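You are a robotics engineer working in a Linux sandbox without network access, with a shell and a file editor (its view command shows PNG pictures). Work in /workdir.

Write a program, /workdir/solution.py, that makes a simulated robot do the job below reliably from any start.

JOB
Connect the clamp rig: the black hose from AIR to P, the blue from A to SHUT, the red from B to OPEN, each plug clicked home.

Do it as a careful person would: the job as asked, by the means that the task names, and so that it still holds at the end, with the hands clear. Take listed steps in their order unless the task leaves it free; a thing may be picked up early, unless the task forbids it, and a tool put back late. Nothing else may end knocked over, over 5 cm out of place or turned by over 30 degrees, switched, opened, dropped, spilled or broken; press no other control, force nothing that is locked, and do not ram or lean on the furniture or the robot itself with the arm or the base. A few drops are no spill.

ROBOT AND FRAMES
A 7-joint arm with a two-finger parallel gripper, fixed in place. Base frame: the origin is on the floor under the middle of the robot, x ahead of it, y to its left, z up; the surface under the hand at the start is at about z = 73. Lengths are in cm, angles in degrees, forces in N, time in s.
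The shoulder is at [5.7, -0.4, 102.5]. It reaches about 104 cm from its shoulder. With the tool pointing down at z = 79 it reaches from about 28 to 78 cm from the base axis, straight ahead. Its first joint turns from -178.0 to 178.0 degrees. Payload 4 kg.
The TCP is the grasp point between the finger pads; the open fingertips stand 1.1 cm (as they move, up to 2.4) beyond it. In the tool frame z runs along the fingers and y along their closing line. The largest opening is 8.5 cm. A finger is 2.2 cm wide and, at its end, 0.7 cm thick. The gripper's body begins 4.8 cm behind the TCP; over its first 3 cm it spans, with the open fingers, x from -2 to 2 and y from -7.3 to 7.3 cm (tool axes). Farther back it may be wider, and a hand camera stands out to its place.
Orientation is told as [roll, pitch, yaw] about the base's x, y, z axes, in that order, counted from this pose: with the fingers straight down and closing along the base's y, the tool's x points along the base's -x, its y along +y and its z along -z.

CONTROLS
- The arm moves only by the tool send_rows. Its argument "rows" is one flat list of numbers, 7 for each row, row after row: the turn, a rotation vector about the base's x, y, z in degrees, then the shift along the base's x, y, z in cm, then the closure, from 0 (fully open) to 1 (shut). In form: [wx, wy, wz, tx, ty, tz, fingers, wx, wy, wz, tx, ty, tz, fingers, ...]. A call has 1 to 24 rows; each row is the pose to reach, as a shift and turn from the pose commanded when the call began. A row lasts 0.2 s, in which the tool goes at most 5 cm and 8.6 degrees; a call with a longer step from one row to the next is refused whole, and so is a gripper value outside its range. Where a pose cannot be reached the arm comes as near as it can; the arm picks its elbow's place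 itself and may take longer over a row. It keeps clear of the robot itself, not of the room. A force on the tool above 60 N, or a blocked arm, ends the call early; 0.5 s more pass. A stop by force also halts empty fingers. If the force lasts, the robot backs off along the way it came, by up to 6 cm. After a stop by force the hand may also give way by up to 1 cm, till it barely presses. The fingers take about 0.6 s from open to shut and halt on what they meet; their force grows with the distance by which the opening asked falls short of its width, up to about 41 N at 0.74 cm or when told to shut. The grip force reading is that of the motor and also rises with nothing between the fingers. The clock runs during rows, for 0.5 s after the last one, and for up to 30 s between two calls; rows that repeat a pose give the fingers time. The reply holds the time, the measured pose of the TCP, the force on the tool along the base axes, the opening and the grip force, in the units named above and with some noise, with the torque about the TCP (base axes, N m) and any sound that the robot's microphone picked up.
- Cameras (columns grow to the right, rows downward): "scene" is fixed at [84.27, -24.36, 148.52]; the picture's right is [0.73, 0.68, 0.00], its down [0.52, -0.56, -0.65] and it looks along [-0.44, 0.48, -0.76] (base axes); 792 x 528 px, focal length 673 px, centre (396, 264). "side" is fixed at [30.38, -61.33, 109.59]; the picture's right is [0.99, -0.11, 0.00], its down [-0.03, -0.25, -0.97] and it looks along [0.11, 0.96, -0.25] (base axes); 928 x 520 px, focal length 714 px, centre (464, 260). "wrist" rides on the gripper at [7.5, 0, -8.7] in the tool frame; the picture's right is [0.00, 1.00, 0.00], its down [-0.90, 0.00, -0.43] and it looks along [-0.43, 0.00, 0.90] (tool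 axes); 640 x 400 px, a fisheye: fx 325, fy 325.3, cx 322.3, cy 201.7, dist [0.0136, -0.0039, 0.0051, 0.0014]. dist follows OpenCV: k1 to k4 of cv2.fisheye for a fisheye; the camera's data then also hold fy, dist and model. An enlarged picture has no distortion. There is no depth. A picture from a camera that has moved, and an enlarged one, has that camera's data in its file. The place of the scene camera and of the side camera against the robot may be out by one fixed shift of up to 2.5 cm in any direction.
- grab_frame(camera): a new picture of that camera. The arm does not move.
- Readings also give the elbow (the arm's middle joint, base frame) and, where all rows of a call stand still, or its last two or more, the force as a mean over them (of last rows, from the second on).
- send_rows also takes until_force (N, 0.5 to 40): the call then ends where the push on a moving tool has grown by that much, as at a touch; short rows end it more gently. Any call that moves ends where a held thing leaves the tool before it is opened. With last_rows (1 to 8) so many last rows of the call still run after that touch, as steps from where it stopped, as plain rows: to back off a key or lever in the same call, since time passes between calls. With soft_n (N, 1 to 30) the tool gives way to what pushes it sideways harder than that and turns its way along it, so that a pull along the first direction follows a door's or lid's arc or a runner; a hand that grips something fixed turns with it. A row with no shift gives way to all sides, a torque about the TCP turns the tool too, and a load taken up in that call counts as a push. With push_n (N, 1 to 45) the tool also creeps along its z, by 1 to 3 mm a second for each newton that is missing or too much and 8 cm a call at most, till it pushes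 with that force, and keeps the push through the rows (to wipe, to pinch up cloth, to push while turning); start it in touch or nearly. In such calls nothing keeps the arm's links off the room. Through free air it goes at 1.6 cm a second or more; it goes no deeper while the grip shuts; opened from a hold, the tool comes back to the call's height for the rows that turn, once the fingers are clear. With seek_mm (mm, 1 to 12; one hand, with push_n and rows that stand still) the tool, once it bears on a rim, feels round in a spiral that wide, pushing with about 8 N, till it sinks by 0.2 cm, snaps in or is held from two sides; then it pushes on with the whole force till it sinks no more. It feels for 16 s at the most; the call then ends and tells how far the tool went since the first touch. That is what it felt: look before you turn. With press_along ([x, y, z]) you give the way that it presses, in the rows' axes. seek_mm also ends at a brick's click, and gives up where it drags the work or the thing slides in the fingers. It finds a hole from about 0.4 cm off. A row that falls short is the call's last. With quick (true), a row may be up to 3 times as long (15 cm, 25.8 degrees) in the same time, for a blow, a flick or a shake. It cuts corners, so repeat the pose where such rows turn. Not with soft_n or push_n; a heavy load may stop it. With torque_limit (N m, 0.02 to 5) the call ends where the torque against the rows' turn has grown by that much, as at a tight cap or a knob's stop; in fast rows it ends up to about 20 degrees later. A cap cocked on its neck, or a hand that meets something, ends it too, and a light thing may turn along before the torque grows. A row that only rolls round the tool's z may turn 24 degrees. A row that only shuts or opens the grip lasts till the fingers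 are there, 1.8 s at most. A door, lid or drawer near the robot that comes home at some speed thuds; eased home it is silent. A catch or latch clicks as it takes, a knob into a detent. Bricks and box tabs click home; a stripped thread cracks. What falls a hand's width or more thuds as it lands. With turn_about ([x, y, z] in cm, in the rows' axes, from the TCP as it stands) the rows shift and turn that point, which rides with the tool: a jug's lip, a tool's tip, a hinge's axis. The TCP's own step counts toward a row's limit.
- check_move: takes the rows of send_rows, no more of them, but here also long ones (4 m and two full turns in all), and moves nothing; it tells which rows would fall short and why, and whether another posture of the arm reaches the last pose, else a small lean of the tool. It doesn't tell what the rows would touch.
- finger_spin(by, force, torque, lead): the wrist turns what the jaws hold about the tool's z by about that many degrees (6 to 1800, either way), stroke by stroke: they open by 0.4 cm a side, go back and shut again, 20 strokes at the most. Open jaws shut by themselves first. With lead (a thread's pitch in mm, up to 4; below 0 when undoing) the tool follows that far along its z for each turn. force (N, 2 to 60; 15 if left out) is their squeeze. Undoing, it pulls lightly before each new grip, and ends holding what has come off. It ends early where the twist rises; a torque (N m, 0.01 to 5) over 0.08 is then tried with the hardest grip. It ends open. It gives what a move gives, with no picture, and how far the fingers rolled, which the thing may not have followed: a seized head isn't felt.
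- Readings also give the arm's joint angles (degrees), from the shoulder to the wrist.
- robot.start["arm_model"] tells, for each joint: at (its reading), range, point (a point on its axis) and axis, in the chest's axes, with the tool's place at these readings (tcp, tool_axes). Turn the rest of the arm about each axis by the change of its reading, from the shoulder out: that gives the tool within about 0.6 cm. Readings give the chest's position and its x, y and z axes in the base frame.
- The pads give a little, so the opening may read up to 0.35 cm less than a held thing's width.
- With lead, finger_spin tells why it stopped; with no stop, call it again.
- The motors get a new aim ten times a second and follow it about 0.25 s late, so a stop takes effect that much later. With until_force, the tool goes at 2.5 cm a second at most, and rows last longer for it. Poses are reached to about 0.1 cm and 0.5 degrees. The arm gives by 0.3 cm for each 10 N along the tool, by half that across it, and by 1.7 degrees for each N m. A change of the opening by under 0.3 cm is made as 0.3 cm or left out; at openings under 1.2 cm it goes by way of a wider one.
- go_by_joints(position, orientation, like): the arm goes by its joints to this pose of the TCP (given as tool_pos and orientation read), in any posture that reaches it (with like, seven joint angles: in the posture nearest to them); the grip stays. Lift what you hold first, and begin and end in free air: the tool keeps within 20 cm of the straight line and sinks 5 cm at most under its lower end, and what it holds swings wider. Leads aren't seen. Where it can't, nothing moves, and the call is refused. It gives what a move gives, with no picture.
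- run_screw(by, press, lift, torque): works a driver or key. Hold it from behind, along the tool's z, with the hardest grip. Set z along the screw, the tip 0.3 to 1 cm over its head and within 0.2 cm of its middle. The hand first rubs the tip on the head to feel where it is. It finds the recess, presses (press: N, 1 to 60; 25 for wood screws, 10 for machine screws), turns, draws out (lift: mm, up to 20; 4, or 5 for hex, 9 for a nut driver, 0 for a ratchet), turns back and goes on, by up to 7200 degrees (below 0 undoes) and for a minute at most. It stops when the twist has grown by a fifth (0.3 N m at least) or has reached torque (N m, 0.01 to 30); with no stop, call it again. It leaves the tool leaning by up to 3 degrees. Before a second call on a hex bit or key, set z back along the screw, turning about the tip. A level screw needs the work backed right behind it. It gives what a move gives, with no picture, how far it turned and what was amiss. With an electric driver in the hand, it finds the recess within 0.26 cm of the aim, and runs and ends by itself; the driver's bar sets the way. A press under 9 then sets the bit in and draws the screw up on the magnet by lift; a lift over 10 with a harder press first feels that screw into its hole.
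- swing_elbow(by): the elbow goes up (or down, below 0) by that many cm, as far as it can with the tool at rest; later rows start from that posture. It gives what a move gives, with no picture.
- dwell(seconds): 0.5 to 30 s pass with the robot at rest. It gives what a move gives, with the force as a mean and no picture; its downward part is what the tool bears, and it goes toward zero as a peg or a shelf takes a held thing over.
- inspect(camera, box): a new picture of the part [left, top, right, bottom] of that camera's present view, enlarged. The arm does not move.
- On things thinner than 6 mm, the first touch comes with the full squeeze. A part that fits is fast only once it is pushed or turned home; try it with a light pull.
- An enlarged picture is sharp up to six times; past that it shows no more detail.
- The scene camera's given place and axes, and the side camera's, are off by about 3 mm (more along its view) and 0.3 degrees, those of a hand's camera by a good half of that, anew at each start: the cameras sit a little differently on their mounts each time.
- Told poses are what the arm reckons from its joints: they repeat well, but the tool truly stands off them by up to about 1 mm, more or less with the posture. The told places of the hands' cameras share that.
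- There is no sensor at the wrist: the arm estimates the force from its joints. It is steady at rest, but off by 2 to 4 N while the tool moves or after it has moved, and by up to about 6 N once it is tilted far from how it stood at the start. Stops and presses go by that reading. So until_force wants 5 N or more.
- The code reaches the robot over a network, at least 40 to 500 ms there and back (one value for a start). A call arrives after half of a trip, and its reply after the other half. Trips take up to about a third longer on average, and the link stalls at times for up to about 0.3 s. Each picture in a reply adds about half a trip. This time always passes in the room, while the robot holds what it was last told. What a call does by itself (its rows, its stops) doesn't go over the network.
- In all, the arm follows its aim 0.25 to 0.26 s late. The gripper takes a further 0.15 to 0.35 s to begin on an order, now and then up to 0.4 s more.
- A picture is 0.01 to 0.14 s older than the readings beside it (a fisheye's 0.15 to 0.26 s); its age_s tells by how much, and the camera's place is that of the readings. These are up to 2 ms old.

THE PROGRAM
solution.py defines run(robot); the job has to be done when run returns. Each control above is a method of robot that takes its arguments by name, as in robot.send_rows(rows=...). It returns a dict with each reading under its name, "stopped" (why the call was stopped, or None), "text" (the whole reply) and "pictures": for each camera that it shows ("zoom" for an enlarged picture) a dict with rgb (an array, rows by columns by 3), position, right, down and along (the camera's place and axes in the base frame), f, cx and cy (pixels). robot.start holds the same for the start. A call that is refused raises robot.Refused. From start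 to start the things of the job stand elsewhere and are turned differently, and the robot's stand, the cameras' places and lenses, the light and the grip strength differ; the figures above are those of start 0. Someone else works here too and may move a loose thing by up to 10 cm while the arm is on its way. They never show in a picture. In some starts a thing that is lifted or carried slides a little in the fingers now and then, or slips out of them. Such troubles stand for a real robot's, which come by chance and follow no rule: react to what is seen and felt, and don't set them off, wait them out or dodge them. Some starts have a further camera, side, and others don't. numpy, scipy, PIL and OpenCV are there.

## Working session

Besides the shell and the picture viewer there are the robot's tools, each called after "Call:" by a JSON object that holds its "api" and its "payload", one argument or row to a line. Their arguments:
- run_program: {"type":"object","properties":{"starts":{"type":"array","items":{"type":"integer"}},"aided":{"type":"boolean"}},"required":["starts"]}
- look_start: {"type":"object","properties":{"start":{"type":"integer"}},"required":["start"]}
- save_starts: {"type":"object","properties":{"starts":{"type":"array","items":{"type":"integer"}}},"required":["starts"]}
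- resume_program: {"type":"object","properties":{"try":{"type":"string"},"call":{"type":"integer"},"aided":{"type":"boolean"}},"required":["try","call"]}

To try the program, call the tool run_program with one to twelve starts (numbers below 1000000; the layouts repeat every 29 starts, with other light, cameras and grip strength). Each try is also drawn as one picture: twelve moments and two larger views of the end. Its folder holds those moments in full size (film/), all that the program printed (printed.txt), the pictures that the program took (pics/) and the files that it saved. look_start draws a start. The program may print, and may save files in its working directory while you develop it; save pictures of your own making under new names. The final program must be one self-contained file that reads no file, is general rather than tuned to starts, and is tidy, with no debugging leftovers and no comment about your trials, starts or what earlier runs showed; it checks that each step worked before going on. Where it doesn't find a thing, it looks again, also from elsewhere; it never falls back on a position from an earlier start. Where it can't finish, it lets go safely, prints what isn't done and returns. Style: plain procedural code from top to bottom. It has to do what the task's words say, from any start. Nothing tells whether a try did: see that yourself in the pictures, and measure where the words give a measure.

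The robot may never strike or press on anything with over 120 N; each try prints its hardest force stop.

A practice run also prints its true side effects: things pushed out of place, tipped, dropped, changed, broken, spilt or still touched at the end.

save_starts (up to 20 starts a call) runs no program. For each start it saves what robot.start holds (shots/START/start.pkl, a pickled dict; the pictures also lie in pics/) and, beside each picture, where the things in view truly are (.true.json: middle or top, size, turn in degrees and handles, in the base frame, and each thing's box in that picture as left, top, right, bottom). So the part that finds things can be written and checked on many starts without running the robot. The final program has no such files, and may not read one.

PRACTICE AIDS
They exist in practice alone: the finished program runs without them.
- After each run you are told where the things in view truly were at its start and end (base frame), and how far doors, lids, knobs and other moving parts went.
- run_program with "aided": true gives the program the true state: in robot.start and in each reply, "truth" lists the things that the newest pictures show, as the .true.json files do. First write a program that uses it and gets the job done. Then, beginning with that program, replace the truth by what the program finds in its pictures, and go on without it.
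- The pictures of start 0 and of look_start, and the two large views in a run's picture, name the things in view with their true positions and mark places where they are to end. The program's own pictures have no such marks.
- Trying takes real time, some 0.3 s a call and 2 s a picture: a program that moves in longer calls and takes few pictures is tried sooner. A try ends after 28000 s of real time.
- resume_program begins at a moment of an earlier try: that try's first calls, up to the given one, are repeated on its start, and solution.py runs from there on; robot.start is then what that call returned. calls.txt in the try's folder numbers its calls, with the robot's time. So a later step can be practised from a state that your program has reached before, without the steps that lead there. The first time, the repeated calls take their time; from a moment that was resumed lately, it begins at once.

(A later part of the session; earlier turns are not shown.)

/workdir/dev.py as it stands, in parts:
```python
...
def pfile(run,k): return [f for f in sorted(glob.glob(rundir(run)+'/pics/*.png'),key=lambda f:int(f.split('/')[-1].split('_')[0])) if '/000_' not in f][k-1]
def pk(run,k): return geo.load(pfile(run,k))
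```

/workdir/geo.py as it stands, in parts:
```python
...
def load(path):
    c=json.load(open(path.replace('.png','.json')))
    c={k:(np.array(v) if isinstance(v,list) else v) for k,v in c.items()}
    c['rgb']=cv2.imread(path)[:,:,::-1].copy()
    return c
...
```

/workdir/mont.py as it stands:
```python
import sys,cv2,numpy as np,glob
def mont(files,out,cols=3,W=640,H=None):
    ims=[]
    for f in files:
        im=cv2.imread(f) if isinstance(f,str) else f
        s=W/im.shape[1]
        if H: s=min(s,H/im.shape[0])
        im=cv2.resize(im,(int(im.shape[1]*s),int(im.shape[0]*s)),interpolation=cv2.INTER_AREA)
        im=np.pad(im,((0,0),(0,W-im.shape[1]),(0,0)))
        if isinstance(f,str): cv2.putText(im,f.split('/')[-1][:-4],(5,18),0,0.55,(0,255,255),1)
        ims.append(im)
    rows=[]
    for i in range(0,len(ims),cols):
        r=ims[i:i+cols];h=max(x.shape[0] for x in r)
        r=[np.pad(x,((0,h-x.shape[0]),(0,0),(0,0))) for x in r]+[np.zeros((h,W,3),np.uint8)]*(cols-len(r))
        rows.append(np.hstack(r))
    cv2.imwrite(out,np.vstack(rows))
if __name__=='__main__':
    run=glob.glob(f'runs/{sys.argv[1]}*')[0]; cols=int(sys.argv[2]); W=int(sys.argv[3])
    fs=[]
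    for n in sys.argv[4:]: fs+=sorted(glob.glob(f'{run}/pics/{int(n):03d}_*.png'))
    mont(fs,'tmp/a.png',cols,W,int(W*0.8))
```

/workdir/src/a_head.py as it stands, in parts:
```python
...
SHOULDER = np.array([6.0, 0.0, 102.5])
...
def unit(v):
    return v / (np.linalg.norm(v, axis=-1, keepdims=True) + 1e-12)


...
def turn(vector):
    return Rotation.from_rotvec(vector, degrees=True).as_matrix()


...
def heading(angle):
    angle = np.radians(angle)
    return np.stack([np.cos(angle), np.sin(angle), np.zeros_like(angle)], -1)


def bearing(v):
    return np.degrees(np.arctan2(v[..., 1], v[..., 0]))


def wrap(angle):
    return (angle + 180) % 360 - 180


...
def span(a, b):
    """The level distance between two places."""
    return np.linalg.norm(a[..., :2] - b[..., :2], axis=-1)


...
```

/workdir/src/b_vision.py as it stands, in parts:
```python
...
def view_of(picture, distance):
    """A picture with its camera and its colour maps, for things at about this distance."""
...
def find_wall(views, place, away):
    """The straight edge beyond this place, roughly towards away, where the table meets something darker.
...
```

View /workdir/runs/013_start1/film.png

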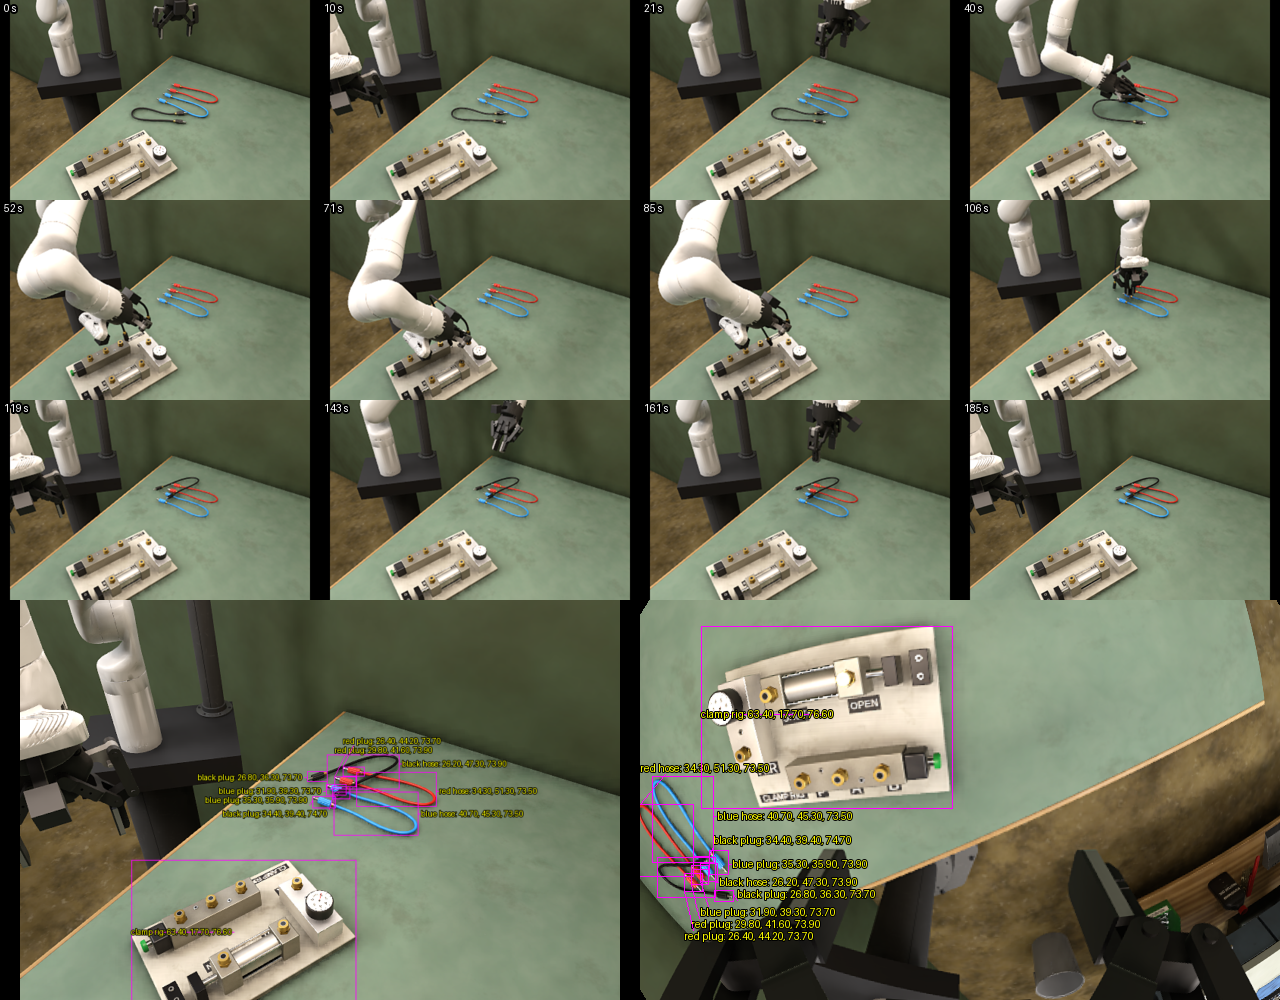

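```bash
cd /workdir; cat > fk.py <<'E'
from dev import *
def fk(start,q):
    m=start['arm_model']; C=np.array(start['chest position'])
    P=np.array(m['point']+[m['tcp']],float); A=np.array(m['axis'],float)
    for i in range(7):
        R=turn(unit(A[i])*(q[i]-m['at'][i])); P[i+1:]=(P[i+1:]-P[i])@R.T+P[i]; A[i+1:]=A[i+1:]@R.T
    return P+C
if __name__=='__main__':
    st=pickle.load(open('shots/1/start.pkl','rb'))
    P=fk(st,[102.0, 55.3, 56.1, 79.9, -9.3, 72.4, -112.9]); print(P.round(1))
    L=pickle.load(open('tmp/layouts.pkl','rb')); rig,pl=L[1]
    print(pl['red'][0][0], pl['red'][1][0])
    import dev; dev.WALL_MARK=0
    vs=[view_of(st['pictures'][c],40) for c in ('wrist','scene')]
    place=pl['red'][0][0]
    for v in (vs[:1],vs[1:],vs):
        n,d=find_wall(v,place,bearing(place-rig[:3])); print(bearing(n),d,(d-P@n).round(1))
    for k in (5,6,7,27,28,29):
        v=view_of(pk('013_start1',k),40); n,d=find_wall([v],place,bearing(place-rig[:3])); print(k,v['rgb'].shape,bearing(n),d,(d-P@n).round(1))
E
python3 fk.py
```

```text
[[  6.   -0.   89.6]
 [  6.5   0.1 102.5]
 [  3.5  17.1 114.4]
 [ -0.5  34.3 126. ]
 [ 13.8  47.4 118.2]
 [ 21.3  53.9 114.5]
 [ 27.9  46.8 100.8]
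 [ 33.5  40.8  89.3]]
[29.90069458 41.82616372 73.86520672] [26.54694631 44.40225425 73.7       ]
132.23860718878805 37.86624274338249 [41.9 42.2 27.6 12.2 12.1 12.2 22.  30.2]
136.23860718878805 34.334273099313044 [38.7 39.  25.  10.3 11.5 12.4 22.1 30.3]
132.23860718878805 37.86624274338249 [41.9 42.2 27.6 12.2 12.1 12.2 22.  30.2]
5 (400, 640, 3) -145.76139281121198 -35.25204930939067 [-30.3 -29.8 -22.7 -16.3   2.8  12.7  14.1  15.4]
6 (400, 640, 3) -149.76139281121198 -38.89602437131903 [-33.7 -33.2 -27.2 -22.   -3.1   6.6   8.7  10.6]
7 (400, 640, 3) 134.23860718878808 35.10580493168152 [39.3 39.6 25.3 10.2 10.8 11.3 21.  29.3]
27 (400, 640, 3) -145.76139281121198 -37.25204930939067 [-32.3 -31.8 -24.7 -18.3   0.8  10.7  12.1  13.4]
28 (400, 640, 3) -149.76139281121198 -38.89602437131903 [-33.7 -33.2 -27.2 -22.   -3.1   6.6   8.7  10.6]
29 (400, 640, 3) 134.23860718878808 35.10580493168152 [39.3 39.6 25.3 10.2 10.8 11.3 21.  29.3]
```

```bash
cd /workdir; ls shots/1/pics; python3 - <<'E'
from dev import *
import cv2
ims=[cv2.imread(f) for f in sorted(glob.glob('shots/1/pics/*.png'))]+[cv2.imread(pfile('013_start1',k)) for k in (7,)]
ims=[cv2.resize(i,(800,int(800*i.shape[0]/i.shape[1]))) for i in ims]
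H=max(i.shape[0] for i in ims); ims=[cv2.copyMakeBorder(i,0,H-i.shape[0],0,0,0) for i in ims]
while len(ims)<4: ims.append(0*ims[0])
cv2.imwrite('tmp/a.png',np.vstack([np.hstack(ims[:2]),np.hstack(ims[2:4])]))
E
```

```text
000_scene.json
000_scene.png
000_scene.true.json
000_side.json
000_side.png
000_side.true.json
000_wrist.json
000_wrist.png
000_wrist.true.json
```

View /workdir/tmp/a.png

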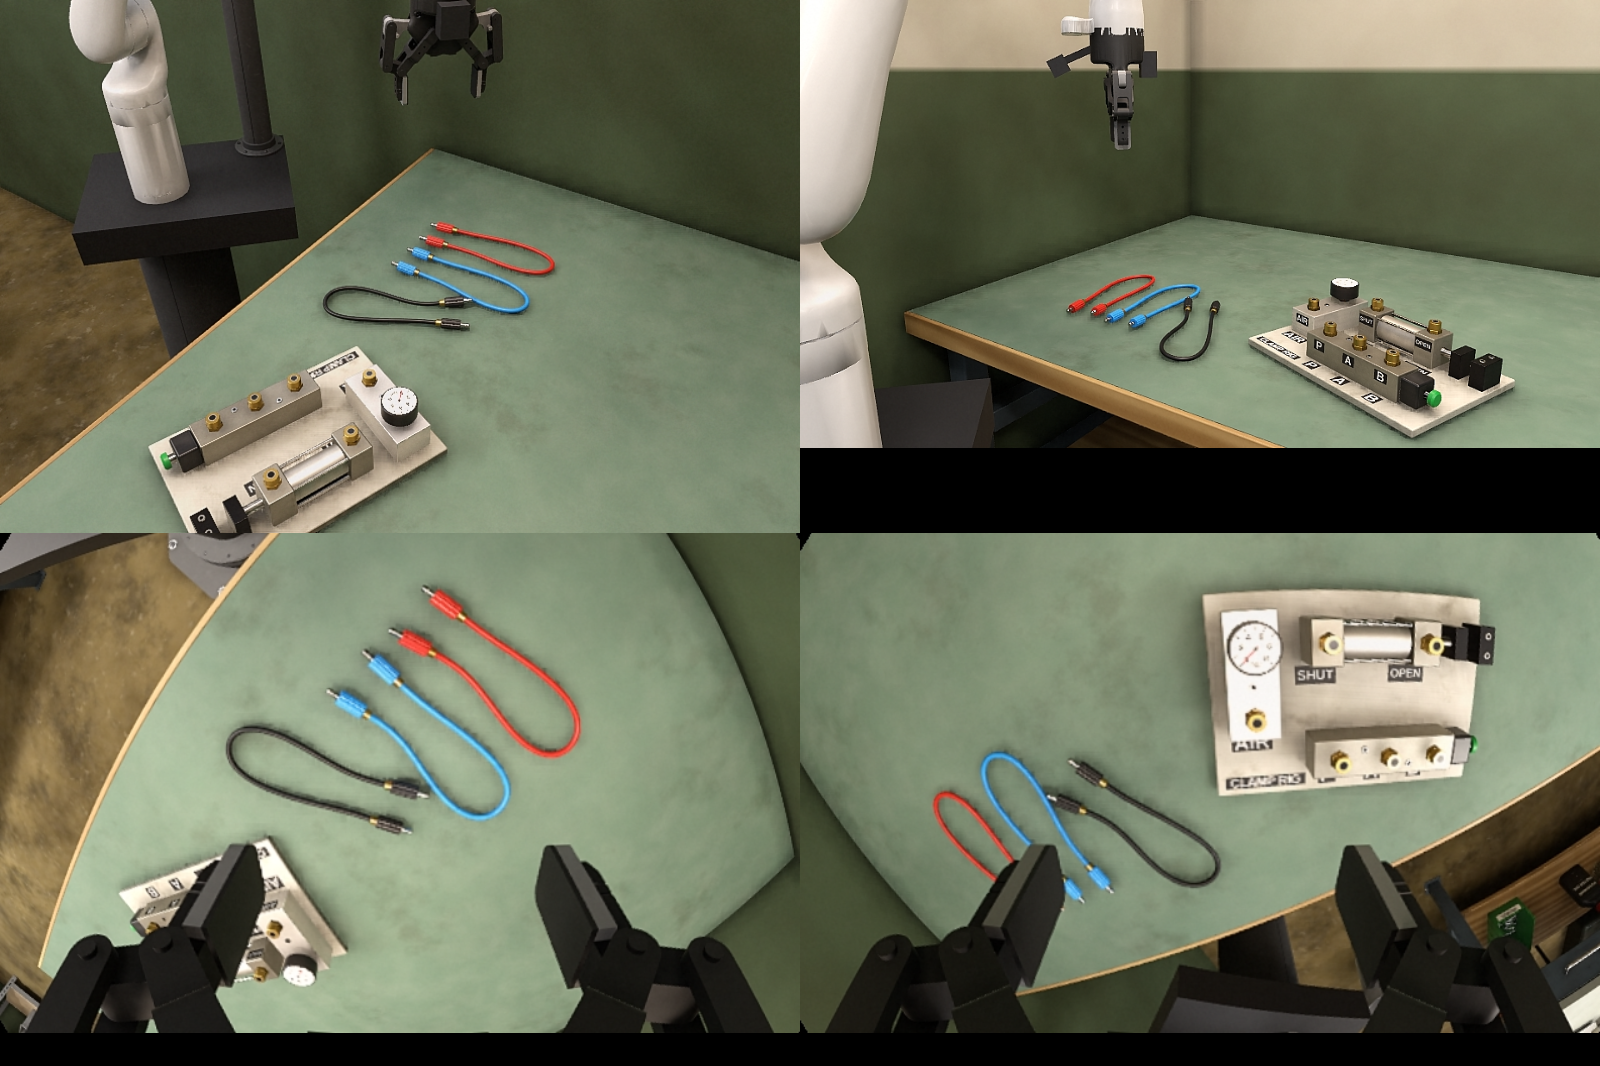

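```bash
cd /workdir; cat > t17.py <<'E'
from fk import *
st=pickle.load(open('shots/1/start.pkl','rb'))
n=heading(134.5); d=35
for q in ([102.0, 55.3, 56.1, 79.9, -9.3, 72.4, -112.9],[101.2, 55.7, 51.0, 79.6, -3.5, 71.7, -117.7]):
    P=fk(st,q); print(P.round(1)[3:6],(d-P@n).round(1))
v=view_of(st['pictures']['scene'],40); print(v['rgb'].shape, v['eye'])
def ray(px,z):
    s=v['rgb'].shape[1]/800; r=np.r_[(np.array(px)*s-v['centre'])/v['focal'],1]@v['axes']; return v['eye']+r*(z-v['eye'][2])/r[2]
for z in (70,74,78): print(z,ray((258,148),z).round(1),ray((157,190),z).round(1))
for px in ((432,149),(800,262)): print(ray(px,73).round(1),ray(px,73)@n)
E
python3 t17.py; grep -n "blocked" -A3 runs/013_start1/calls.txt | cut -c1-400 | head; sed -n 92,97p runs/013_start1/calls.txt | cut -c1-600
```

```text
[[ -0.5  34.3 126. ]
 [ 13.8  47.4 118.2]
 [ 21.3  53.9 114.5]] [39.2 39.5 25.3 10.2 10.9 11.5 21.2 29.4]
[[ -0.   34.5 125.8]
 [ 13.1  48.  116.8]
 [ 20.   54.7 112.5]] [39.2 39.5 25.3 10.4 10.  10.  20.5 29.3]
(528, 792, 3) [109.62  19.34 137.09]
70 [-13.8  16.3  70. ] [-1.9 -2.6 70. ]
74 [-6.4 16.4 74. ] [ 4.8 -1.3 74. ]
78 [ 0.9 16.6 78. ] [11.4  0.  78. ]
[-1. 49. 73.] 35.61030723605646
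[44.1 95.2 73. ] 36.99945293983197
92 135.6 s check_move
93 137.6 s send_rows
94 140.3 s send_rows
95 141.4 s send_rows
96 142.8 s send_rows
97 144.6 s send_rows
```

```bash
cd /workdir; cat > t18.py <<'E'
from dev import *
L=pickle.load(open('tmp/layouts.pkl','rb'))
for s in range(29):
    rig,pl=L[s]
    print(s,f"rig r{span(rig,SHOULDER):.0f} b{bearing(rig[:3]-SHOULDER):.0f} yaw{wrap(rig[3]-bearing(rig[:3]-SHOULDER)):.0f} |",' | '.join(' '.join(f"r{span(c,SHOULDER):.0f} b{bearing(c-SHOULDER):.0f} d{wrap(bearing(a)-bearing(c-SHOULDER)):.0f};" for c,a in pl[col]) for col in pl))
ims=[cv2.imread(f'shots/{s}/pics/000_scene.png') for s in (15,28,2,6)]
ims=[cv2.resize(i,(700,467)) for i in ims]
cv2.imwrite('tmp/a.png',np.vstack([np.hstack(ims[:2]),np.hstack(ims[2:4])]))
E
python3 t18.py
```

```text
0 rig r45 b-2 yaw-104 | r49 b28 d-21; r47 b24 d-29; | r43 b37 d155; r46 b41 d141; | r47 b45 d167; r49 b50 d150;
1 rig r60 b17 yaw-85 | r56 b47 d35; r57 b43 d27; | r47 b51 d-172; r47 b56 d171; | r48 b60 d-174; r49 b65 d169;
2 rig r43 b-92 yaw-103 | r43 b-49 d-33; r40 b-53 d-40; | r43 b-46 d149; r46 b-42 d135; | r47 b-37 d160; r50 b-33 d144;
3 rig r40 b-3 yaw-58 | r41 b35 d-23; r39 b30 d-30; | r39 b41 d153; r42 b46 d136; | r44 b49 d141; r47 b52 d126;
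4 rig r38 b2 yaw-82 | r49 b44 d-37; r46 b41 d-46; | r47 b51 d141; r50 b54 d130; | r49 b61 d137; r53 b64 d122;
5 rig r60 b17 yaw-82 | r50 b45 d17; r51 b40 d9; | r47 b51 d-172; r47 b56 d171; | r46 b61 d-173; r47 b66 d170;
6 rig r60 b24 yaw-85 | r53 b48 d21; r53 b44 d11; | r47 b51 d-169; r47 b56 d174; | r49 b61 d154; r52 b65 d140;
7 rig r40 b-11 yaw-96 | r46 b29 d-27; r43 b24 d-34; | r39 b41 d149; r42 b46 d135; | r46 b48 d138; r49 b51 d123;
8 rig r38 b-14 yaw-74 | r41 b31 d-17; r39 b25 d-24; | r39 b41 d153; r42 b45 d137; | r43 b52 d130; r47 b54 d116;
9 rig r42 b-7 yaw-75 | r43 b25 d-18; r41 b20 d-26; | r40 b31 d163; r43 b36 d147; | r41 b44 d140; r44 b47 d124;
10 rig r54 b-13 yaw-104 | r47 b18 d-10; r46 b13 d-17; | r43 b22 d170; r44 b27 d157; | r45 b31 d168; r47 b35 d151;
11 rig r42 b5 yaw-105 | r45 b36 d-40; r42 b33 d-52; | r43 b46 d142; r46 b50 d131; | r46 b58 d142; r49 b61 d127;
12 rig r43 b-6 yaw-89 | r48 b25 d-8; r47 b20 d-15; | r43 b37 d157; r46 b41 d141; | r47 b46 d138; r50 b49 d124;
13 rig r49 b-2 yaw-66 | r58 b29 d-13; r57 b25 d-21; | r50 b38 d156; r53 b41 d141; | r55 b45 d179; r57 b50 d162;
14 rig r42 b-1 yaw-69 | r45 b33 d-44; r41 b31 d-58; | r43 b46 d143; r46 b50 d131; | r48 b53 d134; r51 b56 d119;
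15 rig r45 b-13 yaw-53 | r38 b26 d14; r39 b19 d8; | r40 b31 d163; r42 b36 d146; | r45 b40 d168; r47 b44 d151;
16 rig r42 b-6 yaw-87 | r49 b24 d-9; r47 b19 d-14; | r40 b31 d164; r43 b36 d149; | r44 b39 d161; r46 b44 d144;
17 rig r38 b-4 yaw-59 | r46 b26 d-9; r43 b24 d-53; | r38 b37 d151; r42 b46 d139; | r46 b48 d119; r50 b50 d109;
18 rig r45 b6 yaw-81 | r52 b39 d-22; r50 b35 d-30; | r50 b46 d148; r53 b49 d133; | r56 b50 d146; r59 b53 d131;
19 rig r54 b22 yaw-73 | r45 b54 d7; r44 b48 d-0; | r42 b59 d178; r44 b64 d161; | r46 b70 d131; r49 b73 d131;
20 rig r44 b-7 yaw-78 | r44 b30 d-27; r41 b25 d-34; | r43 b37 d157; r46 b41 d141; | r46 b47 d152; r49 b51 d136;
21 rig r59 b22 yaw-81 | r49 b48 d7; r49 b43 d-1; | r47 b51 d-172; r47 b56 d171; | r49 b60 d-167; r49 b65 d176;
22 rig r42 b7 yaw-108 | r53 b33 d-59; r50 b30 d-30; | r44 b36 d174; r49 b45 d135; | r52 b46 d141; r56 b49 d128;
23 rig r51 b-16 yaw-57 | r42 b18 d7; r42 b12 d0; | r43 b22 d-179; r44 b27 d167; | r41 b35 d136; r45 b39 d125;
24 rig r47 b0 yaw-78 | r60 b34 d-26; r58 b31 d-34; | r54 b43 d146; r56 b46 d134; | r60 b48 d110; r64 b49 d110;
25 rig r52 b-11 yaw-71 | r50 b23 d11; r50 b18 d5; | r45 b27 d168; r47 b32 d150; | r44 b39 d153; r47 b43 d137;
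26 rig r40 b-14 yaw-84 | r44 b35 d-20; r42 b30 d-23; | r39 b41 d154; r42 b46 d138; | r45 b49 d139; r48 b52 d126;
27 rig r52 b-8 yaw-89 | r54 b20 d-9; r52 b16 d-17; | r45 b28 d166; r47 b32 d152; | r49 b35 d160; r52 b39 d144;
28 rig r44 b-98 yaw-72 | r39 b-63 d-1; r38 b-69 d-8; | r39 b-51 d155; r42 b-47 d139; | r45 b-44 d159; r48 b-39 d141;
```

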